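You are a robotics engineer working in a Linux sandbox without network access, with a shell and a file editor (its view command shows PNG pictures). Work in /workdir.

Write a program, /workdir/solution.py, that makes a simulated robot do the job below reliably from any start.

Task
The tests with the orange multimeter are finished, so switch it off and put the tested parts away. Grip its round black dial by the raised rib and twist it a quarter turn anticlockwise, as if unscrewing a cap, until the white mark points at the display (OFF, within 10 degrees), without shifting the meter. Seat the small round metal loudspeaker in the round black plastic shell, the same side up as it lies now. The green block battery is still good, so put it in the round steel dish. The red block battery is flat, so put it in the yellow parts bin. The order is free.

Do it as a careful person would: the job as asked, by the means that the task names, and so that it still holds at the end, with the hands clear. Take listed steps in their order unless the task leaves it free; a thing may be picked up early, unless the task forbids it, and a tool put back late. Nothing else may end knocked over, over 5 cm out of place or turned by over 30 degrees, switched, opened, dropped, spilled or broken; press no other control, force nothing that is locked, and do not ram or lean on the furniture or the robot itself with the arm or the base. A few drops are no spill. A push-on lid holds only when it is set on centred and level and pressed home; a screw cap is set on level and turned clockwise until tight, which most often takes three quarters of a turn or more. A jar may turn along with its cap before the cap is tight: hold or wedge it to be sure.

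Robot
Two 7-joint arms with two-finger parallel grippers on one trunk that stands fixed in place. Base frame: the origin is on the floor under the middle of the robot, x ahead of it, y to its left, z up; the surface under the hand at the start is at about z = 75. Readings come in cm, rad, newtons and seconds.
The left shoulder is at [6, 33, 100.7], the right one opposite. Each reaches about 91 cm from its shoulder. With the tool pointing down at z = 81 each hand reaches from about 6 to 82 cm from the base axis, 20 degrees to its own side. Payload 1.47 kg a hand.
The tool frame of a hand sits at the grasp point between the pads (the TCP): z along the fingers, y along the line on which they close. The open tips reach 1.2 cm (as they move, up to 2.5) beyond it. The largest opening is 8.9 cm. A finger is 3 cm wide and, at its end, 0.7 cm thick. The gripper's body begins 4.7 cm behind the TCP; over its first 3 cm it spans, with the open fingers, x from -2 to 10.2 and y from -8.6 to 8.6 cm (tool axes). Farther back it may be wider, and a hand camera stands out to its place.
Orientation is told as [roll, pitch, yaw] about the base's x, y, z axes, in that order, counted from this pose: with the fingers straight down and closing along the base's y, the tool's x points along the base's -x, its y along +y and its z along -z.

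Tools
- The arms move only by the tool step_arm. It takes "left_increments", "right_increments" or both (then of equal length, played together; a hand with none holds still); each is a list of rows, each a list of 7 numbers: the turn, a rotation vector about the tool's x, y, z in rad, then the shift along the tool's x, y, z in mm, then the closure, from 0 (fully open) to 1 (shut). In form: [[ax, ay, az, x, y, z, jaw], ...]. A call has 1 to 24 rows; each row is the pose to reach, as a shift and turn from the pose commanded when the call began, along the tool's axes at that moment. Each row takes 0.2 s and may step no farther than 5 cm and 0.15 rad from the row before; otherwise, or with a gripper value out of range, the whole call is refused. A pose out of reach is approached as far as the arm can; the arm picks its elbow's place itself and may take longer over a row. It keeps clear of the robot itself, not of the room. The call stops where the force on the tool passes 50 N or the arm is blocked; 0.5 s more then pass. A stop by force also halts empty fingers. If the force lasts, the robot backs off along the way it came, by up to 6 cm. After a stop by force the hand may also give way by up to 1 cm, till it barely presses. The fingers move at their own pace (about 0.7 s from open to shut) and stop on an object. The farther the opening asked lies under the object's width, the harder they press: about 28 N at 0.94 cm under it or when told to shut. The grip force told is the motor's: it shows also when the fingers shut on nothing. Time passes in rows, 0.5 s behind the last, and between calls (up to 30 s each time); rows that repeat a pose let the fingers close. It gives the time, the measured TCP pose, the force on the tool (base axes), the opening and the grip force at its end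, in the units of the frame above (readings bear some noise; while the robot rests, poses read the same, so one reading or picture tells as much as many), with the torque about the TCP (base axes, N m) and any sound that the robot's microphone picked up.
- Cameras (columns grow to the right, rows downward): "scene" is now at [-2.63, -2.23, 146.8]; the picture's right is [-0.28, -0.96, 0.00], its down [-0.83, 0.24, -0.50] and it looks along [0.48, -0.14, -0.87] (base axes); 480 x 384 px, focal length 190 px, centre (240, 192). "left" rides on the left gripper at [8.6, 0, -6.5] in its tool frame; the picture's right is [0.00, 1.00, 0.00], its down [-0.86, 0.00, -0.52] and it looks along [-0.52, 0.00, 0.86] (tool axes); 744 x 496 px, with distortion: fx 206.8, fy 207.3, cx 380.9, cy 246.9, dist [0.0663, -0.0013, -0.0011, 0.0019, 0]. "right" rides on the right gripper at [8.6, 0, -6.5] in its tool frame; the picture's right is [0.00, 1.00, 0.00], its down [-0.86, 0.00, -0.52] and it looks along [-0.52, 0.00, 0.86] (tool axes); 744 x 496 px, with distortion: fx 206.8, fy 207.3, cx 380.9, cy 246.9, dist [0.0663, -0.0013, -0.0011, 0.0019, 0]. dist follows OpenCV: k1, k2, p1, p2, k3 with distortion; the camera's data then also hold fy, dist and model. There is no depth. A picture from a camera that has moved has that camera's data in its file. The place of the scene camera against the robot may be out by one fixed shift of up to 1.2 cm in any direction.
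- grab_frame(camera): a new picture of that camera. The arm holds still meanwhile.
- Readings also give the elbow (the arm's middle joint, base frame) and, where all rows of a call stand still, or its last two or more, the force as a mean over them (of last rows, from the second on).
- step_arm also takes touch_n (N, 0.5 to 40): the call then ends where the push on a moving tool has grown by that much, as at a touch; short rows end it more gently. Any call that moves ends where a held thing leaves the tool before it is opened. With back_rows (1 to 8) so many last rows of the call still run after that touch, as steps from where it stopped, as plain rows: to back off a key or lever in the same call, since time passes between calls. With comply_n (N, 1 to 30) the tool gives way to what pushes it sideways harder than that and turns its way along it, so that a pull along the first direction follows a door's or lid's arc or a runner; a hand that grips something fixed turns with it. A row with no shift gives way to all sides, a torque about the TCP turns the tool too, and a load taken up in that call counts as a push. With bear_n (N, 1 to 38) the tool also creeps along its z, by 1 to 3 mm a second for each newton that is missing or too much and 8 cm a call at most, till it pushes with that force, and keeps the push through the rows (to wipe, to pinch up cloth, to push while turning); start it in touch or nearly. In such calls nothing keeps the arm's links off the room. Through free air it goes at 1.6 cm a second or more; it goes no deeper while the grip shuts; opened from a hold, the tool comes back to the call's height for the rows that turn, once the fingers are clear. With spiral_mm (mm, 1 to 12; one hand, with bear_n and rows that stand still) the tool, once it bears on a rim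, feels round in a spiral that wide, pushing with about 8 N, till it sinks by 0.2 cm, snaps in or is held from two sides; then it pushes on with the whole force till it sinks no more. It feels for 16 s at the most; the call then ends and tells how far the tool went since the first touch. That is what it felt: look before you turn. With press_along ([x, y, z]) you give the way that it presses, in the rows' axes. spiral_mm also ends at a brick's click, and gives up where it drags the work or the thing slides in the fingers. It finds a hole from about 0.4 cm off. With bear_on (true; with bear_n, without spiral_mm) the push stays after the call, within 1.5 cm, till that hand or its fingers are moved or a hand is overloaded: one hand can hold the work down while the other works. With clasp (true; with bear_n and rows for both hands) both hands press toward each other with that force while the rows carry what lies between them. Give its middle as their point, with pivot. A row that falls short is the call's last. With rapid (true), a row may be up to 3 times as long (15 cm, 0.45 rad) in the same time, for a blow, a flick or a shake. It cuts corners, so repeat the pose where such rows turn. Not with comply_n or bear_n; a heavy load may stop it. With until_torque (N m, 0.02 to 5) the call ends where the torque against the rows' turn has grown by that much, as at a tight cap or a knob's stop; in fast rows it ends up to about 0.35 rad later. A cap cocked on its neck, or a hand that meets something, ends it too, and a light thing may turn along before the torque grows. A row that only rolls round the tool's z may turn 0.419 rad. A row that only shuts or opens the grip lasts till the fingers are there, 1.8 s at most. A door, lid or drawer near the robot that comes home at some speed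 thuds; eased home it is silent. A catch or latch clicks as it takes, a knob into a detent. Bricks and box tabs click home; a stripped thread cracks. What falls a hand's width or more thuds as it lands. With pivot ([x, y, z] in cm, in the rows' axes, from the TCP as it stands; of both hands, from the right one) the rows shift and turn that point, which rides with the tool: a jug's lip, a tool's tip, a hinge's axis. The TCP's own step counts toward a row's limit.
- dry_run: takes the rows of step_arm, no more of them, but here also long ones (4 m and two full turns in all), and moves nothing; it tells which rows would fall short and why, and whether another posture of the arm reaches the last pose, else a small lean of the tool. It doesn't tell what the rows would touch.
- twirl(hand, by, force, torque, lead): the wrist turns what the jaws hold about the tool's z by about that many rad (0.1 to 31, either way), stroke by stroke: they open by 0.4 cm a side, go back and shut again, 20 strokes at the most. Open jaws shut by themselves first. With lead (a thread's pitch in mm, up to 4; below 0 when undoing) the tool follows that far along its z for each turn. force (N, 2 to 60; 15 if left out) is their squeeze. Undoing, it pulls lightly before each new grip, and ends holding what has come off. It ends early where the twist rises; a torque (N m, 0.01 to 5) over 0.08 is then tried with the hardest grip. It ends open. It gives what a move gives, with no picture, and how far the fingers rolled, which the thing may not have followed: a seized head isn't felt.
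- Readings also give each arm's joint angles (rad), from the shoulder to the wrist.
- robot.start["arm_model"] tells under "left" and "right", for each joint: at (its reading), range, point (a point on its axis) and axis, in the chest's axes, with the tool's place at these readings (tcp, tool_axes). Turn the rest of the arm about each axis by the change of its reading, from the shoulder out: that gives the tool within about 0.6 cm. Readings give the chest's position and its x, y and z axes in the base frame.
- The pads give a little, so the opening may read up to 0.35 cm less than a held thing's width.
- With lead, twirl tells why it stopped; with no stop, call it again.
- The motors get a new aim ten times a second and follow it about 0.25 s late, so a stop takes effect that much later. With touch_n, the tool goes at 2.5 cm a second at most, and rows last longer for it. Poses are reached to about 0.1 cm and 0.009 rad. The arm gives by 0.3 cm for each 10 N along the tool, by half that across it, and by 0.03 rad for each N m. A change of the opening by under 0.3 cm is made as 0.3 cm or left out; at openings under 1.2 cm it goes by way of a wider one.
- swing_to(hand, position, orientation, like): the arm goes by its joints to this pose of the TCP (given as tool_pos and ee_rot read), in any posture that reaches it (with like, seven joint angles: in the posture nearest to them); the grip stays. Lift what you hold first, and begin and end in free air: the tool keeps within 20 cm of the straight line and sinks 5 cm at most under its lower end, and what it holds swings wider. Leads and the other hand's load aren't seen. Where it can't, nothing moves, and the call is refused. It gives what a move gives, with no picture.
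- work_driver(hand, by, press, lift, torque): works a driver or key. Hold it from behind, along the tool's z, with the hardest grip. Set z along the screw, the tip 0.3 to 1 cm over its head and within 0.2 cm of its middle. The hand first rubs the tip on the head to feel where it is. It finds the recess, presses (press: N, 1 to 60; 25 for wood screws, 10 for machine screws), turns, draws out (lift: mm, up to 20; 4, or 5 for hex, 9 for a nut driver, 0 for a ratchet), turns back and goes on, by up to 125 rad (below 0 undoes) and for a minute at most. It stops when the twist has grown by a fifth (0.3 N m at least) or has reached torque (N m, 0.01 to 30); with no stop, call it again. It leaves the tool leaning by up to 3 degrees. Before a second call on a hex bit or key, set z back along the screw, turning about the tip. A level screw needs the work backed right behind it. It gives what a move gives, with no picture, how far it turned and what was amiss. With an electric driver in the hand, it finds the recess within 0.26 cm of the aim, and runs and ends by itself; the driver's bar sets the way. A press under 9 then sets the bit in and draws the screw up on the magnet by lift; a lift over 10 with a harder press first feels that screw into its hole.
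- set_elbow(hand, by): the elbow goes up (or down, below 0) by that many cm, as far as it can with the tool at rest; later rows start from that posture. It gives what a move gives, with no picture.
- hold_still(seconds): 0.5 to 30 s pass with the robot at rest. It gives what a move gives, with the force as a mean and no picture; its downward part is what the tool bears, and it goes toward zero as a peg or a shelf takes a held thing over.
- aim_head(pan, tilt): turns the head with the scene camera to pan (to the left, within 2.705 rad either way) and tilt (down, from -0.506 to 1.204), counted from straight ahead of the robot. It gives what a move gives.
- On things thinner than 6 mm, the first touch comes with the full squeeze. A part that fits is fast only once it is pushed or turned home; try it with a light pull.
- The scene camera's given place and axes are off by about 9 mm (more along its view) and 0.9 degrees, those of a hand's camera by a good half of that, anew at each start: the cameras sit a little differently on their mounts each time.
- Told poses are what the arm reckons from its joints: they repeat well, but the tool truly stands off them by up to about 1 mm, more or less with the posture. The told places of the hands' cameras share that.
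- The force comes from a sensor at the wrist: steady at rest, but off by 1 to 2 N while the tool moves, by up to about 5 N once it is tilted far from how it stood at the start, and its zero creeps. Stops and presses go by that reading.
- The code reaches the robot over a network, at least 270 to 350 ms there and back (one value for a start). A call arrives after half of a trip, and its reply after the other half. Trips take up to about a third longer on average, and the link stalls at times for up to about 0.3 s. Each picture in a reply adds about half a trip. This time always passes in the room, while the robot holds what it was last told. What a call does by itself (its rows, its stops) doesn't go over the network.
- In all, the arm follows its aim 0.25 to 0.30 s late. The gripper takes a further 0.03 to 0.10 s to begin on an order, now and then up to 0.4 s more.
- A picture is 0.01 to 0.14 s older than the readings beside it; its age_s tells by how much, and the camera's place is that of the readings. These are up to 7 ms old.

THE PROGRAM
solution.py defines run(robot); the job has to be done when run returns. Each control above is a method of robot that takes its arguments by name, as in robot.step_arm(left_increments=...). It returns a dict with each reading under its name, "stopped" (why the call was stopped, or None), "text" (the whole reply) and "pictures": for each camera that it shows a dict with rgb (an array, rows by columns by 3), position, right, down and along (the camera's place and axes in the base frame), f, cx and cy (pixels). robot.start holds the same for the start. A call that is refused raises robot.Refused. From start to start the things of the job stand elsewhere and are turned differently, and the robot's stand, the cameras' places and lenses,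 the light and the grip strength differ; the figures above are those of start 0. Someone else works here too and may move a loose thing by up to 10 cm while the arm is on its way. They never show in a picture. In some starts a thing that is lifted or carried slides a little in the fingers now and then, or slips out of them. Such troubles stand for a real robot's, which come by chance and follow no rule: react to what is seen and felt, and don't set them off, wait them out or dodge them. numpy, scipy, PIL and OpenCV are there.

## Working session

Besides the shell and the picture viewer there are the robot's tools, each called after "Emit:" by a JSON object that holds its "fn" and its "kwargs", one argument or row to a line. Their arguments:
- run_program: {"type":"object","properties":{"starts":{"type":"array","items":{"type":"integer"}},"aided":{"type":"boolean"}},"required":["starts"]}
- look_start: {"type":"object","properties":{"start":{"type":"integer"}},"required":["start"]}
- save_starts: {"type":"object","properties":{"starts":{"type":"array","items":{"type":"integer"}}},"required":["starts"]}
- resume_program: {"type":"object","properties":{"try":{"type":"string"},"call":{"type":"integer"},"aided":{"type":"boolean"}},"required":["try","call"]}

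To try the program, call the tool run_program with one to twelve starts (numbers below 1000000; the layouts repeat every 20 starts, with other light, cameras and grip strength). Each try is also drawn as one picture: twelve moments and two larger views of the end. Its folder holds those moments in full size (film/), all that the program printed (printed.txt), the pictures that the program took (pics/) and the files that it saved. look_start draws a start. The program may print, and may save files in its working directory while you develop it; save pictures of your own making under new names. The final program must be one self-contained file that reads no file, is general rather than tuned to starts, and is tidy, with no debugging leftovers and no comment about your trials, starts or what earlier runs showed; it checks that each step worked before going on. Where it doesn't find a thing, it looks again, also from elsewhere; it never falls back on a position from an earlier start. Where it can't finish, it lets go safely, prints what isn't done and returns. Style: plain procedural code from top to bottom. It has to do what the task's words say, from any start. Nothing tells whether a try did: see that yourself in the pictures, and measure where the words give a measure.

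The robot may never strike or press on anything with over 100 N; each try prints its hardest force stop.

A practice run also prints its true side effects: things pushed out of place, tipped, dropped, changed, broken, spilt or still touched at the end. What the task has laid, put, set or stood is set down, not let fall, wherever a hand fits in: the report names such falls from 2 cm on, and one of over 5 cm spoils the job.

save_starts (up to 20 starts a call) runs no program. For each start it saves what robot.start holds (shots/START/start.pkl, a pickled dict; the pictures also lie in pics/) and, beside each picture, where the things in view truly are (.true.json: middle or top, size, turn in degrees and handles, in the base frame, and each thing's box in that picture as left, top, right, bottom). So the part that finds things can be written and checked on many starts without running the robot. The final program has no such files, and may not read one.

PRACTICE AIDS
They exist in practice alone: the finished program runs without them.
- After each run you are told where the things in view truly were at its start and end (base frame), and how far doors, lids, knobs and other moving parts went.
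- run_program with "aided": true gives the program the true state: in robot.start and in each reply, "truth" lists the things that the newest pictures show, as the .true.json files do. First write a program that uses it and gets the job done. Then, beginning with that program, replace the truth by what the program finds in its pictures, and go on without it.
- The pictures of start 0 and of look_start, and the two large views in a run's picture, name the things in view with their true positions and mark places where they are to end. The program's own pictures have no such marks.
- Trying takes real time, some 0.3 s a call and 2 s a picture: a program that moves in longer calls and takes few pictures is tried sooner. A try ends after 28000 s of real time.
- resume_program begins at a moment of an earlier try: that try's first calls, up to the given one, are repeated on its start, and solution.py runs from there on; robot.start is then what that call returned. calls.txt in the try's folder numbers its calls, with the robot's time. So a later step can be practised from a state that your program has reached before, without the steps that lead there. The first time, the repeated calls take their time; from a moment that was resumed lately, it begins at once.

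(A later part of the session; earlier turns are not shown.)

```bash
cd /workdir/dev && cat build.sh && cat p1_head.py p2_cam.py
```

```text
#!/bin/bash
cd /workdir/dev
cat p[0-9]_*.py > sol.py
if [ "$1" = final ]; then cp sol.py ../solution.py; else cat sol.py devlog.py > ../solution.py; fi
python3 -m py_compile ../solution.py && wc -l sol.py
"""Switches the multimeter off and puts the loudspeaker and the two block batteries away.

The left hand turns the dial and the right hand moves the parts. Each hand first
calibrates its own camera against the bench. Lengths are in cm and angles in rad.
"""
import itertools

import cv2
import numpy as np
from scipy import ndimage, optimize
from scipy.spatial.transform import Rotation

# The bench and the things on it. Heights count from the bench top.
TABLE = 75.0
TRAVEL = TABLE + 19.0                     # TCP height at which a loaded hand clears the bin
BATTERY_SIZES = np.array([[4.6, 2.6, 1.7], [4.6, 1.7, 2.6]])   # without terminals: lying flat, lying on its edge
BATTERY_LENGTH, BATTERY_WIDTH, BATTERY_THICKNESS = 4.8, 2.6, 1.7
BIN_SIZE = np.array([23.5, 15.0, 12.5])
BIN_WALL, BIN_FLOOR, BIN_FRONT_HEIGHT = 0.45, 0.4, 6.8
BIN_YELLOW = 0.27                         # least yellowness of the bin in a picture
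DISH_RADIUS, DISH_FLOOR_RADIUS, DISH_FLOOR, DISH_HEIGHT = 7.35, 5.6, 1.4, 4.2
SHELL_RADIUS, SHELL_HEIGHT, SHELL_SEAT = 3.36, 1.6, 0.9
SPEAKER_RADIUS, SPEAKER_RIM, SPEAKER_HEIGHT = 2.83, 0.2, 1.9
MAGNET_WIDTH = 2.7
TICKS_RADIUS, METER_FACE, DIAL_DISC, RIB_TOP, RIB_WIDTH = 2.6, 3.1, 3.4, 3.9, 0.9
DISPLAY_DISTANCE = 7.6                    # from the middle of the dial
BOTTLE_RADIUS, BOTTLE_HEIGHT = 5.0, 23.0

# The gripper.
FULL_OPENING = 8.89
POINTING_DOWN = np.diag([-1.0, 1.0, -1.0])
CAMERA_OFFSET = 8.6                       # along the tool's x
SPARE_OPENING, RELEASE_OPENING = 1.4, 0.7   # over a part's width, to reach around it and to let it go
WRIST_PLAY = 2.7                          # either way from the middle of the last joint's range

# Where each part belongs, and the poses (x, y, z, yaw) from which each hand looks over its half of the bench.
HOMES = {"speaker": "shell", "green": "dish", "red": "bin"}
WORDS = {"speaker": "the loudspeaker", "shell": "the black shell", "green": "the green battery", "dish": "the steel dish",
         "red": "the red battery", "bin": "the yellow bin", "dial": "the dial"}
SURVEY = {"left": [(44, 25, 98, 0.6), (36, 22, 94, 2.0), (36, 25, 98, 3.4), (36, 25, 94, 4.8)],
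          "right": [(37, -34, 101, 0.3), (48, -36, 101, 1.6), (56, -30, 101, 3.0), (56, -12, 96, 4.0),
                    (44, -4, 95, 4.9), (42, -4, 95, 2.4), (38, -14, 96, 0.7)]}
WORK_AREA = {"left": np.array([38.0, 22.0]), "right": np.array([47.0, -20.0])}

state = {}      # the latest readings, and for each hand its pose, ordered opening, load and camera calibration
places = {}     # where things were last seen: (x, y, yaw)


class Trouble(Exception):
    """A step did not work and has to be begun afresh."""


def unit(angle):
    return np.stack([np.cos(angle), np.sin(angle)], -1)


def wrapped(angle):
    return (angle + np.pi) % (2 * np.pi) - np.pi


def at_height(xy, height):
    return np.array([xy[0], xy[1], TABLE + height])


# ---------------------------------------------------------------- the hand's shape

def axes_of(poses):
    """Tool axes, as columns, of poses (x, y, z, roll, pitch, yaw)."""
    return Rotation.from_euler("xyz", poses[..., 3:]).as_matrix() @ POINTING_DOWN


def fingertip(opening):
    """How far the fingertips reach beyond the TCP."""
    return np.interp(opening, [2.6, 3.5, 4.4, 5.3, 7.1, 8.9], [2.5, 2.45, 2.36, 2.24, 1.84, 1.23])


def prism(*sections):
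    """Corners of a convex solid from its cross sections (z, x from, x to, y from, y to)."""
    return np.array([[x, y, s[0]] for s in sections for x in s[1:3] for y in s[3:5]], float)


def finger_solids(opening):
    inner, tip = opening / 2, fingertip(opening)
    knuckle = np.interp(opening, [0, 2.6, 4.4, 8.9], [5.1, 6.35, 7.1, 8.6])
    level = -np.interp(opening, [0, 2.6, 4.4, 8.9], [4.3, 4.6, 5.1, 7.0])
    finger = prism((tip, -1.55, 1.55, inner, inner + 0.7), (tip - 0.8, -1.55, 1.55, inner, inner + 1.4),
                   (tip - 4.2, -1.55, 1.55, inner, inner + 1.4))
    link = prism((tip - 4.2, -1.4, 1.4, inner, inner + 1.4), (level, -1.1, 1.1, 1.5, knuckle), (-8.5, -1.1, 1.1, 1.5, 5.0))
    return [solid * [1, side, 1] for solid in (finger, link) for side in (1, -1)]


def hand_points(opening):
    """Points all over the gripper, its camera and the wrist, in the tool frame."""
    body = prism((-4.3, -2.4, 2.4, -5.0, 5.0), (-14.5, -3.5, 3.5, -4.5, 4.5))
    wrist = prism((-14.5, -4.2, 4.2, -2, 2), (-14.5, -2, 2, -4.5, 4.5), (-28, -4.5, 4.5, -2, 2), (-28, -2, 2, -5, 5))
    back_box = prism((-7.7, -5.6, -3.0, -1.9, 1.9), (-12.1, -5.6, -3.0, -1.9, 1.9))
    camera = prism((-6.3, 8.2, 10.0, -1.6, 1.6), (-8.6, 7.3, 10.8, -1.6, 1.6), (-12.5, 3.0, 6.0, -1.0, 1.0))
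    solids = finger_solids(opening) + [body, wrist, back_box, camera]
    points = np.concatenate(solids + [np.linspace(a, b, 2 + int(np.linalg.norm(a - b) / 0.7))
                                      for solid in solids for a, b in itertools.combinations(solid, 2)])
    return points[np.unique(np.round(points), axis=0, return_index=True)[1]]


# ---------------------------------------------------------------- pictures

def mounted(view, mount):
    """Place and axes (columns right, down, along) of a view's camera, corrected by its mounting error."""
    return view["told_at"] + view["told_axes"] @ mount[:3], view["told_axes"] @ Rotation.from_rotvec(mount[3:]).as_matrix()


def project(view, points):
    x, y, z = np.moveaxis((points - view["at"]) @ view["axes"], -1, 0)
    x, y = x / np.maximum(z, 1e-3), y / np.maximum(z, 1e-3)
    k1, k2, p1, p2, k3 = view["dist"]
    r2 = np.minimum(x * x + y * y, 9.0)
    gain = 1 + r2 * (k1 + r2 * (k2 + r2 * k3))
    u = x * gain + 2 * p1 * x * y + p2 * (r2 + 2 * x * x)
    v = y * gain + 2 * p2 * x * y + p1 * (r2 + 2 * y * y)
    return np.clip(np.stack([view["cx"] + view["f"] * u, view["cy"] + view["fy"] * v], -1), -3000, 3000)


def sample(view, points, *layers):
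    """What the view's layers show at a two-dimensional array of points in the room."""
    pixels = project(view, points).astype(np.float32)
    return [cv2.remap(view[layer], pixels, None, cv2.INTER_LINEAR) for layer in layers]


def plane(centre, height, half, cell):
    steps = np.arange(-round(half / cell), round(half / cell) + 1) * cell
    x, y = np.meshgrid(centre[0] + steps, centre[1] + steps, indexing="ij")
    return np.stack([x, y, np.full_like(x, TABLE + height)], -1)


def bench_colours(view):
    colours, clear = sample(view, plane(view["at"] + 8 * view["axes"][:, 2], 0, 25, 0.5), "rgb", "clear")
    return colours[clear > 0.99]


def bench_tint(views):
    """The colour cast of a camera, from the white bench top."""
    colours = np.concatenate([bench_colours(view) for view in views])
    colours = colours[colours.max(1) < 250]
    bright = colours[colours.min(1) >= np.percentile(colours.min(1), 75)]
    return np.median(bright / bright.mean(1, keepdims=True), 0).astype(np.float32)


def make_view(picture, pose, opening, mount, tint):
    """A picture with its camera, the mask of where it sees the bench well, and its colour layers."""
    view = {key: picture[key] for key in ("f", "fy", "cx", "cy", "dist")}
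    view["shot"] = picture, pose, opening
    view["told_at"] = np.array(picture["position"], float)
    view["told_axes"] = np.stack([picture["right"], picture["down"], picture["along"]], 1)
    view["at"], view["axes"] = mounted(view, mount)
    rgb = picture["rgb"].astype(np.float32)
    hidden = np.ones(rgb.shape[:2], np.uint8)
    hidden[1:int(0.75 * len(hidden)), 1:-1] = 0
    fingers = np.zeros_like(hidden)
    for solid in finger_solids(opening):
        corners = project(view, pose[:3] + solid @ axes_of(pose).T).astype(np.int32)
        cv2.fillConvexPoly(fingers, cv2.convexHull(corners), 1)
    margin = 7 if mount.any() else 41
    view["clear"] = 1 - np.float32(hidden | cv2.dilate(fingers, np.ones((margin, margin), np.uint8)))
    view["rgb"] = cv2.GaussianBlur(rgb / np.float32(tint), (0, 0), 0.6)
    white = np.percentile(bench_colours(view).min(1), 88)
    red, green, blue = np.moveaxis(view["rgb"] / np.float32(white), -1, 0)
    top = np.maximum(np.maximum(red, green), blue) + 0.08
    view["light"] = np.log((red + green + blue) / 3 + 0.1)
    view["yellow"] = (np.minimum(red, green) - blue) / top
    view["red"] = (red - np.maximum(green, blue) - np.maximum(green - blue, 0)) / top
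    view["green"] = (green - red - 2 * np.maximum(blue - green, 0)) / top
    return view


def peak_offset(before, peak, after):
    return 0.5 * (before - after) / np.minimum(before - 2 * peak + after, -1e-9)


def match_views(views, centre, reach):
    """Small marks seen in two views each, as rows of (view, view, ray, ray) with the rays in camera axes."""
    cell, patch = 0.1, 9
    search = round(reach / cell) + patch
    grid = plane(centre, 0, 35, cell)
    tops, seen = [], []
    for view in views:
        light, clear = sample(view, grid, "light", "clear")
        steep = np.linalg.norm(grid - view["at"], axis=-1) < 1.55 * (view["at"][2] - TABLE)
        tops.append(cv2.GaussianBlur(light, (0, 0), 0.8))
        seen.append(ndimage.minimum_filter((clear > 0.99) & steep, 2 * patch + 5, mode="constant"))
    matches = []
    for a, b in itertools.combinations(range(len(views)), 2):
        both = np.pad(np.uint8(seen[a] & seen[b])[search:-search, search:-search], search)
        corners = cv2.goodFeaturesToTrack(tops[a], 250, 0.001, 7, mask=both, blockSize=7)
        for j, i in [] if corners is None else corners.reshape(-1, 2).astype(int):
            score = cv2.matchTemplate(tops[b][i - search:i + search + 1, j - search:j + search + 1],
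                                      tops[a][i - patch:i + patch + 1, j - patch:j + patch + 1], cv2.TM_CCOEFF_NORMED)
            m, n = np.unravel_index(score.argmax(), score.shape)
            best = score[m, n]
            if best < 0.85 or min(m, n) == 0 or max(m, n) == len(score) - 1:
                continue
            shift = np.array([m + peak_offset(*score[m - 1:m + 2, n]), n + peak_offset(*score[m, n - 1:n + 2])])
            score[max(m - 3, 0):m + 4, max(n - 3, 0):n + 4] = 0
            if 1 - score.max() > 1.8 * (1 - best):
                there = grid[i, j] + cell * np.append(shift - (search - patch), 0)
                matches.append([a, b, *((grid[i, j] - views[a]["at"]) @ views[a]["axes"]),
                                *((there - views[b]["at"]) @ views[b]["axes"])])
    return np.array(matches).reshape(-1, 8)


def crossings(views, matches, mount):
    """By how much the two rays of each match miss each other, and at what height."""
    at, axes = map(np.array, zip(*[mounted(view, mount) for view in views]))
    a, b = matches[:, :2].astype(int).T
    ray_a = np.einsum("nij,nj->ni", axes[a], matches[:, 2:5])
    ray_b = np.einsum("nij,nj->ni", axes[b], matches[:, 5:])
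    normal = np.cross(ray_a, ray_b)
    size = np.linalg.norm(normal, axis=1) + 1e-9
    depth = np.sum(np.cross(at[b] - at[a], ray_b) * normal, 1) / size ** 2
    return np.sum((at[b] - at[a]) * normal, 1) / size, at[a, 2] + depth * ray_a[:, 2] - TABLE


def calibrate(views, centre):
    """The mounting error of a hand camera that took these views with the tool upright, or None.

    Matched rays must meet, which fixes all but the height; most marks lie on the bench, which fixes that.
    """
    up = views[0]["told_axes"][2]
    sideways = np.linalg.svd(up[None])[2][1:]
    spread = np.array([1.0, 1.0, 0.02, 0.02, 0.02])
    fit, rise = np.zeros(5), 0.0

    def mount(values):
        return np.append(values[:2] @ sideways + rise * up, values[2:])

    for reach, scales in (3.0, (0.3, 0.1)), (2.0, (0.1, 0.05)):
        matches = match_views(views, centre, reach)
        if len(matches) < 60:
            return None
        for scale in scales:
            fit = optimize.least_squares(lambda v: np.append(crossings(views, matches, mount(v))[0] / scale, v / spread),
                                         fit, loss="cauchy", x_scale=spread).x
        miss, height = crossings(views, matches, mount(fit))
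        good = np.abs(miss) < 0.1
        levels = np.arange(-1.6, 1.6, 0.01)
        rise -= levels[np.exp(-0.5 * ((height[good, None] - levels) / 0.08) ** 2).sum(0).argmax()]
        for view in views:
            view["at"], view["axes"] = mounted(view, mount(fit))
    return mount(fit) if good.sum() >= 60 and good.mean() > 0.5 else None
```

```bash
cd /workdir/dev && cat p3_find.py
```

```text
# ---------------------------------------------------------------- finding things

def shifted(image, offset):
    return cv2.warpAffine(image, np.float32([[1, 0, -offset[1]], [0, 1, -offset[0]]]), image.shape[::-1])


def rim_evidence(name, view, grid, cell):
    """For each place of the grid, the share of a round thing's rim that shows as it should, and the share in sight."""
    light, yellow, clear = sample(view, grid, "light", "yellow", "clear")
    light, yellow = cv2.GaussianBlur(light, (0, 0), 0.12 / cell), cv2.GaussianBlur(yellow, (0, 0), 0.2 / cell)
    radius = {"dish": DISH_RADIUS, "shell": SHELL_RADIUS, "speaker": SPEAKER_RADIUS, "dial": TICKS_RADIUS}[name]
    slope = np.gradient(light, cell)
    directions = unit(np.arange(32) * np.pi / 16)
    shown, in_sight = np.zeros((2, *light.shape), np.float32)
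    for way in directions:
        def ring(image, beyond):
            return shifted(image, way * (radius + beyond) / cell)
        if name == "dish":
            across = np.abs(slope[0] * np.float32(way[0]) + slope[1] * np.float32(way[1]))
            along = np.abs(slope[0] * np.float32(way[1]) - slope[1] * np.float32(way[0]))
            edge = np.clip((across - 1.5 * along) / 0.2, 0, 1)
            evidence = np.maximum(ring(edge, -0.12), ring(edge, 0.12))
        elif name == "shell":
            outside = np.maximum(ring(light, 0.5), ring(light, 1.1))
            evidence = np.minimum((outside - ring(light, -0.3)) / 0.7, (outside + 0.9) / 0.3)
        elif name == "speaker":
            evidence = (np.maximum(ring(yellow, -0.35), ring(yellow, -0.7)) - np.maximum(ring(yellow, 0.45), 0) - 0.02) / 0.1
        else:
            dark = np.maximum(ring(light, -0.55), ring(light, 1.3))
            evidence = np.minimum((ring(light, 0) - dark) / 0.15, (-0.5 - dark) / 0.2)
        visible = ring(clear, 0) > 0.99
        shown += visible * np.clip(evidence, 0, 1)
        in_sight += visible
    return shown / len(directions), in_sight / len(directions)


def find_round(name, views, centre, half):
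    """The middle of the dish, shell, speaker or dial within half of centre, or None."""
    cell, border = 0.2, 42
    height, needed = {"dish": (DISH_HEIGHT, 0.55), "shell": (SHELL_HEIGHT, 0.72),
                      "speaker": (SPEAKER_RIM, 0.62), "dial": (METER_FACE, 0.55)}[name]
    grid = plane(centre, height, half + border * cell, cell)
    scores, weights = [], []
    for view in views:
        shown, in_sight = rim_evidence(name, view, grid, cell)
        steepness = (view["at"][2] - grid[..., 2]) / np.linalg.norm(grid - view["at"], axis=-1)
        scores.append(shown / np.maximum(in_sight, 0.6))
        weights.append(in_sight * steepness ** 3)
    scores, weights = np.array(scores), np.array(weights)
    weights *= scores + 0.15
    score = ((scores * weights).sum(0) / (weights.sum(0) + 0.01))[border:-border, border:-border]
    score = cv2.GaussianBlur(score, (0, 0), 0.7)
    best = np.unravel_index(score.argmax(), score.shape)
    return grid[border:-border, border:-border][best][:2] if score[best] > needed else None


def refine_round(name, view, centre, lift=0.0):
    """The middle of the shell, speaker or dial from its rim in one close view, or None if the rim does not fit."""
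    radius, height = {"shell": (SHELL_RADIUS, SHELL_HEIGHT), "speaker": (SPEAKER_RADIUS, SPEAKER_RIM),
                      "dial": (TICKS_RADIUS, METER_FACE)}[name]
    ways, cell = unit(np.arange(120) * np.pi / 60), 0.03
    for reach in 0.5, 0.3:
        radii = radius + np.arange(-round(reach / cell), round(reach / cell) + 1) * cell
        flat = centre + ways[:, None] * radii[:, None]
        points = np.dstack([flat, np.full(flat.shape[:2], TABLE + height + lift)])
        rgb, light, clear = sample(view, points, "rgb", "light", "clear")
        if name == "dial":
            signal = ndimage.gaussian_filter(light, (1.5, 2), mode=("wrap", "nearest"))
        elif name == "shell":
            signal = ndimage.gaussian_filter1d(rgb.mean(-1), 2, order=1, mode="nearest")
        else:
            signal = np.linalg.norm(ndimage.gaussian_filter1d(rgb, 2, axis=1, order=1, mode="nearest"), axis=-1)
        peak = signal.argmax(1)
        usable = (clear.min(1) > 0.99) & (peak > 0) & (peak < len(radii) - 1)
        if usable.sum() < 50:
            return None
        rim = flat[usable, peak[usable]]
        fit = optimize.least_squares(lambda c: np.linalg.norm(rim - c[:2], axis=1) - c[2], [*centre, radius],
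                                     loss="cauchy", f_scale=0.04)
        centre = fit.x[:2]
    return centre if np.sum(np.abs(fit.fun) < 0.1) >= 50 and abs(fit.x[2] - radius) < 0.2 else None


def outlines(mask, hidden, grid, cell, areas, convex):
    """Patches of a mask as (middle, outline points that nothing hides, share of the outline that they make up)."""
    hidden = ndimage.maximum_filter(hidden, 5, mode="constant", cval=True)
    mask = cv2.morphologyEx(np.uint8(mask), cv2.MORPH_CLOSE, np.ones((5, 5)))
    mask = cv2.morphologyEx(mask, cv2.MORPH_OPEN, np.ones((3, 3)))
    found = []
    for contour in cv2.findContours(mask, cv2.RETR_EXTERNAL, cv2.CHAIN_APPROX_NONE)[0]:
        hull = cv2.convexHull(contour)
        if not areas[0] < cv2.contourArea(hull) * cell ** 2 < areas[1]:
            continue
        if convex:
            filled = cv2.fillConvexPoly(np.zeros_like(mask), hull, 1)
            contour = cv2.findContours(filled, cv2.RETR_EXTERNAL, cv2.CHAIN_APPROX_NONE)[0][0]
        j, i = contour[::max(1, len(contour) // 120), 0].T
        open_edge = ~hidden[i, j]
        if open_edge.sum() >= 15:
            found.append((grid[i, j].mean(0)[:2], grid[i, j][open_edge], open_edge.mean()))
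    return found


def box_distance(pose, size, floor, eyes, points):
    """How far each ray from eye to point passes outside a box at (x, y, yaw); negative where it goes through."""
    axes = Rotation.from_euler("z", pose[2]).as_matrix()
    rays, origins = (points - eyes) @ axes, (eyes - at_height(pose, floor + size[2] / 2)) @ axes
    normals = np.cross(rays[:, None], np.eye(3))
    normals /= np.linalg.norm(normals, axis=-1, keepdims=True) + 1e-9
    return (np.abs(np.sum(normals * origins[:, None], -1)) - np.abs(normals) @ size / 2).max(1)


def fit_box(starts, size, floor, eyes, points, tolerance):
    """The pose of a box whose outline runs through the points, and the share of them that it meets."""
    fits = []
    for pose in starts:
        for scale in 4 * tolerance, tolerance / 2:
            fit = optimize.least_squares(box_distance, pose, args=(size, floor, eyes, points), loss="cauchy",
                                         f_scale=scale, x_scale=[1, 1, 2 / size[0]], max_nfev=25)
            pose = fit.x
        fits.append(fit)
    best = min(fits, key=lambda fit: fit.cost)
    return best.x, np.mean(np.exp(-0.5 * (best.fun / tolerance) ** 2))


def find_bin(views, centre, half):
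    """The bin's (x, y, yaw), with the yaw towards its low front, or None."""
    cell = 0.2
    grid = plane(centre, BIN_SIZE[2] / 2, half + 15, cell)
    patches = []
    for view in views:
        yellow, clear = sample(view, grid, "yellow", "clear")
        for middle, points, _ in outlines((yellow > BIN_YELLOW) & (clear > 0.99), clear < 0.99, grid, cell, (110, np.inf), False):
            patches.append((middle, np.tile(view["at"], (len(points), 1)), points))
    if not patches:
        return None
    middles, eyes, points = zip(*patches)
    starts = [[*np.median(middles, 0), yaw] for yaw in np.arange(6) * np.pi / 6]
    pose, share = fit_box(starts, BIN_SIZE, 0, np.concatenate(eyes), np.concatenate(points), 0.3 if len(views) == 1 else 0.8)
    if share < 0.4:
        return None
    ends = np.array([[at_height(pose[:2] + end * unit(pose[2]) + across * unit(pose[2] + np.pi / 2), BIN_SIZE[2] - 2)
                      for across in np.linspace(-5, 5, 11)] for end in (BIN_SIZE[0] / 2, -BIN_SIZE[0] / 2)])
    yellow, clear = np.moveaxis([sample(view, ends, "yellow", "clear") for view in views], 1, 0)
    open_ahead, open_behind = ((yellow < BIN_YELLOW) & (clear > 0.99)).sum((0, 2))
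    return pose + [0, 0, np.pi * (open_behind > open_ahead)]


def battery_outlines(colour, view, grid, cell):
    """Outlines that may be a battery's: of its colour, weak or strong, and of that with its black end."""
    hue, light, yellow, clear = sample(view, grid, colour, "light", "yellow", "clear")
    hidden = clear < 0.99
    if "bin" in places:
        behind = box_distance(places["bin"], BIN_SIZE, 0, view["at"][None], grid.reshape(-1, 3)).reshape(hue.shape) < 0.5
        hidden |= behind & (yellow > 0.3) & (edge_distance("bin", grid) > 0)
    weak, strong = [(hue > level) & ~hidden for level in {"red": (0.12, 0.22), "green": (0.07, 0.18)}[colour]]
    near = cv2.morphologyEx(np.uint8(weak), cv2.MORPH_OPEN, np.ones((5, 5)))
    near = cv2.distanceTransform(1 - near, cv2.DIST_L2, 3) * cell < 1.8
    masks = weak, strong, weak | (near & (light < -1.05) & ~hidden)
    return [found for mask in masks for found in outlines(mask, hidden, grid, cell, (5.5, 30), True)]


def find_battery(colour, views, centre, half):
    """A battery's (x, y, yaw), or None."""
    cell = 0.1
    grid = plane(centre, 1.5, half + 4, cell)
    sightings = []
    for view in views:
        for middle, points, whole in battery_outlines(colour, view, grid, cell):
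            if np.abs(middle - centre[:2]).max() > half:
                continue
            long_way = np.linalg.svd(points[:, :2] - points[:, :2].mean(0), full_matrices=False)[2][0]
            starts = [[*middle, np.arctan2(long_way[1], long_way[0]) + turn] for turn in (-0.5, 0.5)]
            for size, likelihood in zip(BATTERY_SIZES, (1.0, 0.8)):
                pose, share = fit_box(starts, size, floor_at(middle), np.tile(view["at"], (len(points), 1)), points, 0.17)
                sightings.append((share * likelihood * min(whole + 0.15, 1), pose, id(view)))
    sightings = [s for s in sightings if s[0] > 0.55]
    if not sightings:
        return None

    def support(sighting):
        near = [s for s in sightings if np.linalg.norm(s[1][:2] - sighting[1][:2]) < 1.2]
        return sum(max([s[0] - 0.5 for s in near if s[2] == id(view)], default=0) for view in views), sighting[0]

    return max(sightings, key=support)[1]


def find_bottle(views, centre, half):
    """The middle of the tall green spray bottle, which the hand must keep away from, or None."""
    score = 0
    for height in 6, 9, 12, 15:
        grid = plane(centre, height, half + 10, 0.5)
        green, clear = np.moveaxis([sample(view, grid, "green", "clear") for view in views], 1, 0)
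        hits, misses = ((green > 0.15) & (clear > 0.99)).sum(0), ((green < 0.15) & (clear > 0.99)).sum(0)
        score = score + np.maximum(hits - misses - 1, 0)
    score = ndimage.gaussian_filter(score.astype(float), 3)
    return grid.reshape(-1, 3)[score.argmax(), :2] if score.max() > 2 else None


def read_dial(view, centre):
    """The directions from the middle of the dial to its white mark and to the display, or None."""
    angles = np.radians(np.arange(0, 360, 0.5))

    def brightness(along, across, height):
        offsets = np.array([[a, b] for a in along for b in across])
        flat = centre + offsets[:, :1] * unit(angles)[:, None] + offsets[:, 1:] * unit(angles + np.pi / 2)[:, None]
        light, clear = sample(view, np.dstack([flat, np.full(flat.shape[:2], TABLE + height)]), "light", "clear")
        clear = clear > 0.99
        return np.where(clear.mean(1) > 0.6, (light * clear).sum(1) / np.maximum(clear.sum(1), 1), np.nan)

    def middle_of_peak(score):
        score = np.nan_to_num(score, nan=-9)
        offsets = wrapped(angles - angles[score.argmax()])
        weights = np.maximum(score - 0.6 * score.max(), 0) * (np.abs(offsets) < 0.4)
        return (angles[score.argmax()] + np.average(offsets, weights=weights)) if score.max() > 0.25 else None

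    stripe = np.linspace(1.35, 1.9, 6)
    mark = middle_of_peak(brightness(stripe, [-0.04, 0.04], RIB_TOP) - brightness(stripe, [-0.5, 0.5], RIB_TOP))
    rows, columns = DISPLAY_DISTANCE + np.linspace(-0.9, 0.9, 5), np.linspace(-2.9, 2.9, 15)
    frame = [brightness(rows, [side * 3.4, side * 3.6], METER_FACE + 0.3) for side in (-1, 1)]
    frame.append(brightness([DISPLAY_DISTANCE - 2.0], columns, METER_FACE + 0.3))
    display = middle_of_peak(brightness(rows, columns, METER_FACE + 0.3) - np.max(frame, 0))
    return None if mark is None or display is None else (mark, display)
```

```bash
cd /workdir/dev && cat p4_move.py p5_look.py
```

```text
# ---------------------------------------------------------------- keeping clear of things

def footprint(name):
    """Half the straight sides, the corner radius and the height of a thing."""
    if name in ("red", "green"):
        return [BATTERY_LENGTH / 2, BATTERY_WIDTH / 2], 0, BATTERY_WIDTH
    return {"bin": (BIN_SIZE[:2] / 2, 0, BIN_SIZE[2]), "dish": (0, DISH_RADIUS, DISH_HEIGHT),
            "shell": (0, SHELL_RADIUS, SHELL_HEIGHT), "speaker": (0, SPEAKER_RADIUS, SPEAKER_HEIGHT + SHELL_SEAT),
            "dial": (0, TICKS_RADIUS, RIB_TOP), "bottle": (0, BOTTLE_RADIUS, BOTTLE_HEIGHT)}[name]


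def along_and_across(name, points):
    return (points[..., :2] - places[name][:2]) @ unit(places[name][2] + np.array([0, np.pi / 2])).T


def edge_distance(name, points):
    """How far points lie outside a thing as seen from above; negative within it."""
    half, radius, _ = footprint(name)
    along, across = np.moveaxis(np.abs(along_and_across(name, points)) - half, -1, 0)
    return np.hypot(np.maximum(along, 0), np.maximum(across, 0)) + np.minimum(np.maximum(along, across), 0) - radius


def container_at(spot):
    """The bin, dish or shell that a spot lies in, or None."""
    return next((name for name in HOMES.values() if name in places and edge_distance(name, spot) < 0), None)


def floor_at(spot):
    return {"bin": BIN_FLOOR, "dish": DISH_FLOOR, "shell": SHELL_SEAT, None: 0.0}[container_at(spot)]


def clearance(poses, shape, ignore=()):
    """For each pose, the least distance from a shape that rides with the tool to the things on the bench."""
    points = poses[:, None, :3] + shape @ axes_of(poses).transpose(0, 2, 1)
    heights = points[..., 2] - TABLE
    least = np.full(len(poses), 99.0)
    for name in set(places) - set(ignore):
        gap = edge_distance(name, points)
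        if name == "bin":
            along, across = np.moveaxis(along_and_across(name, points), -1, 0)
            over_front = np.minimum.reduce([along, BIN_SIZE[1] / 2 - BIN_WALL - np.abs(across), heights - BIN_FRONT_HEIGHT])
            gap = np.maximum.reduce([gap, -gap - BIN_WALL, over_front])
        elif name == "dish":
            gap = np.maximum(gap, -gap - np.interp(heights, [DISH_FLOOR, DISH_HEIGHT], [DISH_RADIUS - DISH_FLOOR_RADIUS, 0.6]))
        least = np.minimum(least, np.maximum(gap, heights - footprint(name)[2]).min(1))
    return least


# ---------------------------------------------------------------- moving

def upright(position, yaw):
    return np.array([*position, 0, 0, yaw], float)


def raised(pose, by):
    return pose + [0, 0, by, 0, 0, 0]


def note(reply):
    """Keeps a reply's readings. Each hand's yaw is counted on through whole turns."""
    state["reply"] = reply
    for hand in "left", "right":
        pose, last_yaw = np.array([*reply[hand + "_tool_pos"], *reply[hand + "_ee_rot"]]), state[hand]["pose"][5]
        pose[5] = last_yaw + wrapped(pose[5] - last_yaw)
        state[hand]["pose"] = pose


def middle_yaw(hand):
    """The yaw at which the last joint would stand in the middle of its range."""
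    return state[hand]["pose"][5] - state[hand]["wrist_sense"] * state["reply"][hand + "_joint angles"][6]


def yaw_choices(hand, yaw, period):
    """All of yaw + n * period that the wrist can take."""
    yaws = yaw + period * np.arange(-round(5 * np.pi / period), round(5 * np.pi / period))
    return yaws[np.abs(yaws - middle_yaw(hand)) < WRIST_PLAY]


def rows_through(hand, poses):
    """The step_arm argument that takes a hand through these poses."""
    here = state[hand]["pose"]
    turns = Rotation.from_matrix(axes_of(here).T @ axes_of(poses)).as_rotvec()
    for before, turn in zip(turns, turns[1:]):
        if np.linalg.norm(turn - before) > np.pi:       # keep on through a half turn
            turn *= 1 - 2 * np.pi / np.linalg.norm(turn)
    shifts = 10 * (poses[:, :3] - here[:3]) @ axes_of(here)
    closure = np.full(len(poses), 1 - state[hand]["opening"] / FULL_OPENING)
    return {hand + "_increments": np.column_stack([turns, shifts, closure]).tolist()}


def follow(robot, hand, poses, **options):
    """Plays one call of rows. Tells whether it ended at a touch that was asked for; any other stop is trouble."""
    note(robot.step_arm(**rows_through(hand, poses), **options))
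    stopped = state["reply"]["stopped"]
    if stopped and not ("touch_n" in options and "as much as was asked" in stopped):
        raise Trouble(stopped)
    return bool(stopped)


def move(robot, hand, goal, step=4.0, **options):
    """Moves straight to a pose in rows of at most step cm. Tells whether it ended early at a touch."""
    for _ in range(12):
        start = state[hand]["pose"]
        count = int(np.ceil(max(np.linalg.norm((goal - start)[:3]) / step, np.linalg.norm((goal - start)[3:]) / 0.13, 1)))
        if follow(robot, hand, np.linspace(start, goal, count + 1)[1:23], **options):
            return True
        if count <= 22:
            break
    return False


def settle(robot, hand, goal):
    """Takes out what is left of the way to a pose."""
    for _ in range(3):
        error = state[hand]["pose"] - goal
        if np.abs(error[:3]).max() < 0.07 and np.abs(error[3:]).max() < 0.01:
            return
        move(robot, hand, goal, 1.0)
    if np.abs(state[hand]["pose"] - goal)[:3].max() > 0.3:
        raise Trouble("the arm does not reach its pose")


def set_jaws(robot, hand, opening):
    """Orders an opening, waits for the fingers and gives the opening that they came to."""
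    state[hand]["opening"] = opening
    follow(robot, hand, state[hand]["pose"][None])
    return state["reply"][hand + "_opening"]


def holding(hand):
    return state[hand]["opening"] == 0 and state["reply"][hand + "_opening"] > 0.5


def rise(robot, hand, height):
    pose = state[hand]["pose"]
    if pose[2] < height - 0.2:
        move(robot, hand, raised(pose, height - pose[2]), 1.5)


def reachable(robot, hand, goal):
    reply = robot.dry_run(**rows_through(hand, np.linspace(state[hand]["pose"], goal, 21)[1:]))
    return "every row is in reach" in reply["text"]


def best_pose(robot, hand, poses, costs):
    """The index of the cheapest pose that the arm reaches."""
    yaws = poses[:, 5]
    costs = costs + 0.05 * np.abs(yaws - state[hand]["pose"][5]) + 0.03 * (yaws - middle_yaw(hand)) ** 2
    for _ in range(12):
        best = costs.argmin()
        if not np.isfinite(costs[best]):
            break
        if reachable(robot, hand, poses[best]):
            return best
        costs[best] = np.inf
        costs[np.abs(yaws - yaws[best]) < 0.3] += 0.3
    raise Trouble("there is no room for the hand")


def travel(robot, hand, goal):
    """Goes up, across at the least height that is clear, and carefully down to a pose.

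    A hand with a load stays low, so that the load cannot fall far.
    """
    start, load = state[hand]["pose"], state[hand]["load"]
    shape = hand_points(state["reply"][hand + "_opening"])
    if load:
        shape = np.concatenate([shape, state["underside"]])
    for height in np.arange(TABLE + 7.5 if load else TRAVEL, TABLE + 32, 1.0):
        first, last = raised(start, max(height - start[2], 0)), raised(goal, max(height - goal[2], 0))
        room = clearance(np.linspace(first, last, 30), shape, [load])
        if room.min() > np.clip(min(room[0], room[-1]) - 0.1, 0.5, 1.5):
            break
    rise(robot, hand, first[2])
    move(robot, hand, last, 2.5 if load else 4.0)
    if last[2] > goal[2] + 0.01:
        settle(robot, hand, last)
        if move(robot, hand, goal, 0.5, touch_n=4):
            raise Trouble("the hand met something on its way down")


# ---------------------------------------------------------------- looking

def look(robot, hand):
    picture = robot.grab_frame(camera=hand)["pictures"][hand]
    return make_view(picture, state[hand]["pose"], state["reply"][hand + "_opening"], state[hand]["mount"], state[hand]["tint"])


def sight(name, views, centre, half):
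    """Looks for a thing within half of centre in these views, and notes its place if it is there."""
    if name == "bin":
        place = find_bin(views, centre, half)
    elif name == "bottle":
        place = find_bottle(views, centre, half)
    elif name in ("red", "green"):
        place = find_battery(name, views, centre, half)
    else:
        place = find_round(name, views, centre, half)
        if place is not None and name != "dish" and len(views) == 1:
            exact = refine_round(name, views[0], place, floor_at(place) if name == "speaker" else 0)
            place = place if exact is None else exact
    if place is not None:
        places[name] = np.append(place, 0) if len(place) == 2 else place
    return place is not None


def survey(robot, hand):
    """Looks over the hand's half of the bench, each time from other poses, and notes where things are."""
    variant = state[hand]["surveys"] % 3
    state[hand]["surveys"] += 1
    views = []
    for x, y, z, yaw in SURVEY[hand]:
        travel(robot, hand, upright((x, y, z + 3 * variant), yaw + 0.5 * variant * np.sign(middle_yaw(hand) - yaw)))
        views.append(look(robot, hand))
    if not state[hand]["mount"].any():
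        mount = calibrate(views, WORK_AREA[hand])
        if mount is None:
            raise Trouble("the hand's camera could not be calibrated")
        state[hand]["mount"], state[hand]["tint"] = mount, bench_tint(views)
        views = [make_view(*view["shot"], mount, state[hand]["tint"]) for view in views]
    for name in ["dial"] if hand == "left" else ["bin", "bottle", "dish", "shell", "speaker", "green", "red"]:
        if name != state[hand]["load"] and not sight(name, views, WORK_AREA[hand], 35) and name in WORDS:
            print("Not seen in this look over the bench:", WORDS[name])


def look_down(robot, hand, name, yaw):
    """Takes a picture from above the last place of a thing, with the hand turned as near to yaw as may be."""
    height, ahead = {"bin": (26, 3.0), "dial": (18, 3.5), "dish": (14, 3.0)}.get(name, (19, 1.5))
    if state[hand]["load"] and name == "shell":
        height = 9
    height = max(height, 0 if state[hand]["load"] else TRAVEL - TABLE)
    poses = np.array([upright(at_height(places[name][:2] + (CAMERA_OFFSET - ahead) * unit(turn), height + extra), turn)
                      for turn in yaw_choices(hand, yaw, np.pi / 6) for extra in (0, 4, 8, 12)])
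    room = clearance(poses, hand_points(state["reply"][hand + "_opening"]), [state[hand]["load"]])
    costs = np.where(room > 1.5, np.abs(wrapped(poses[:, 5] - yaw)) + 0.3 * poses[:, 2], np.inf)
    travel(robot, hand, poses[best_pose(robot, hand, poses, costs)])
    return look(robot, hand)


def locate(robot, hand, name, yaw=None):
    """Finds a thing afresh from straight above, and gives that view.

    If it is not where it was, the hand looks from other sides and then over the whole bench.
    """
    if yaw is None and name == "bin" and name in places:
        yaws = yaw_choices(hand, places[name][2] + np.pi / 2, np.pi)
        yaw = yaws[np.abs(yaws - state[hand]["pose"][5]).argmin()]
    yaw = state[hand]["pose"][5] if yaw is None else yaw
    misses = 0
    for _ in range(8):
        if name in places and misses % 3 < 2:
            expected = places[name][:2]
            view = look_down(robot, hand, name, yaw + np.pi * (misses % 3))
            if not sight(name, [view], expected, 13):
                misses += 1
            elif np.linalg.norm(places[name][:2] - expected) < 1.5:
                return view
        elif misses < 5:
            survey(robot, hand)
            misses = 3 * (misses // 3 + 1)
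    raise Trouble(WORDS[name] + " was not found")


def trim_camera(robot, hand, name):
    """Removes the camera's last sideways error, which shows when a thing is seen from opposite sides."""
    locate(robot, hand, name, middle_yaw(hand) - np.pi / 2)
    first, yaw = places[name][:2], state[hand]["pose"][5]
    view = locate(robot, hand, name, yaw + np.pi)
    error = (places[name][:2] - first) / 2
    if np.linalg.norm(error) < 0.4 and abs(wrapped(state[hand]["pose"][5] - yaw - np.pi)) < 0.1:
        state[hand]["mount"][:3] -= np.append(error, 0) @ view["told_axes"]
        places[name][:2] -= error


def free_spot(robot, hand):
    """A patch of bare bench near the hand, well away from the bin."""
    pose = state[hand]["pose"]
    travel(robot, hand, upright((*pose[:2], max(pose[2], TRAVEL)), pose[5]))
    cell = 0.3
    grid = plane(pose, 0, 24, cell)
    light, yellow, red, green, clear = sample(look(robot, hand), grid, "light", "yellow", "red", "green", "clear")
    light = cv2.medianBlur(light, 3)
    ragged = ndimage.maximum_filter(light, 3) - ndimage.minimum_filter(light, 3) > 0.3
    busy = (clear < 0.99) | (light < -0.8) | ragged | (np.maximum(np.maximum(yellow, red), green) > 0.25)
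    room = ndimage.distance_transform_edt(np.pad(~busy, 1))[1:-1, 1:-1] * cell
    for name in set(places) - {state[hand]["load"]}:
        room = np.minimum(room, edge_distance(name, grid) - (5 if name in ("bin", "bottle") else 0))
    score = np.minimum(room, 5) - 0.04 * np.linalg.norm(grid[..., :2] - pose[:2], axis=-1)
    best = np.unravel_index(score.argmax(), score.shape)
    if room[best] < 2.5:
        raise Trouble("there is no bare patch of bench in sight")
    return grid[best][:2]
```

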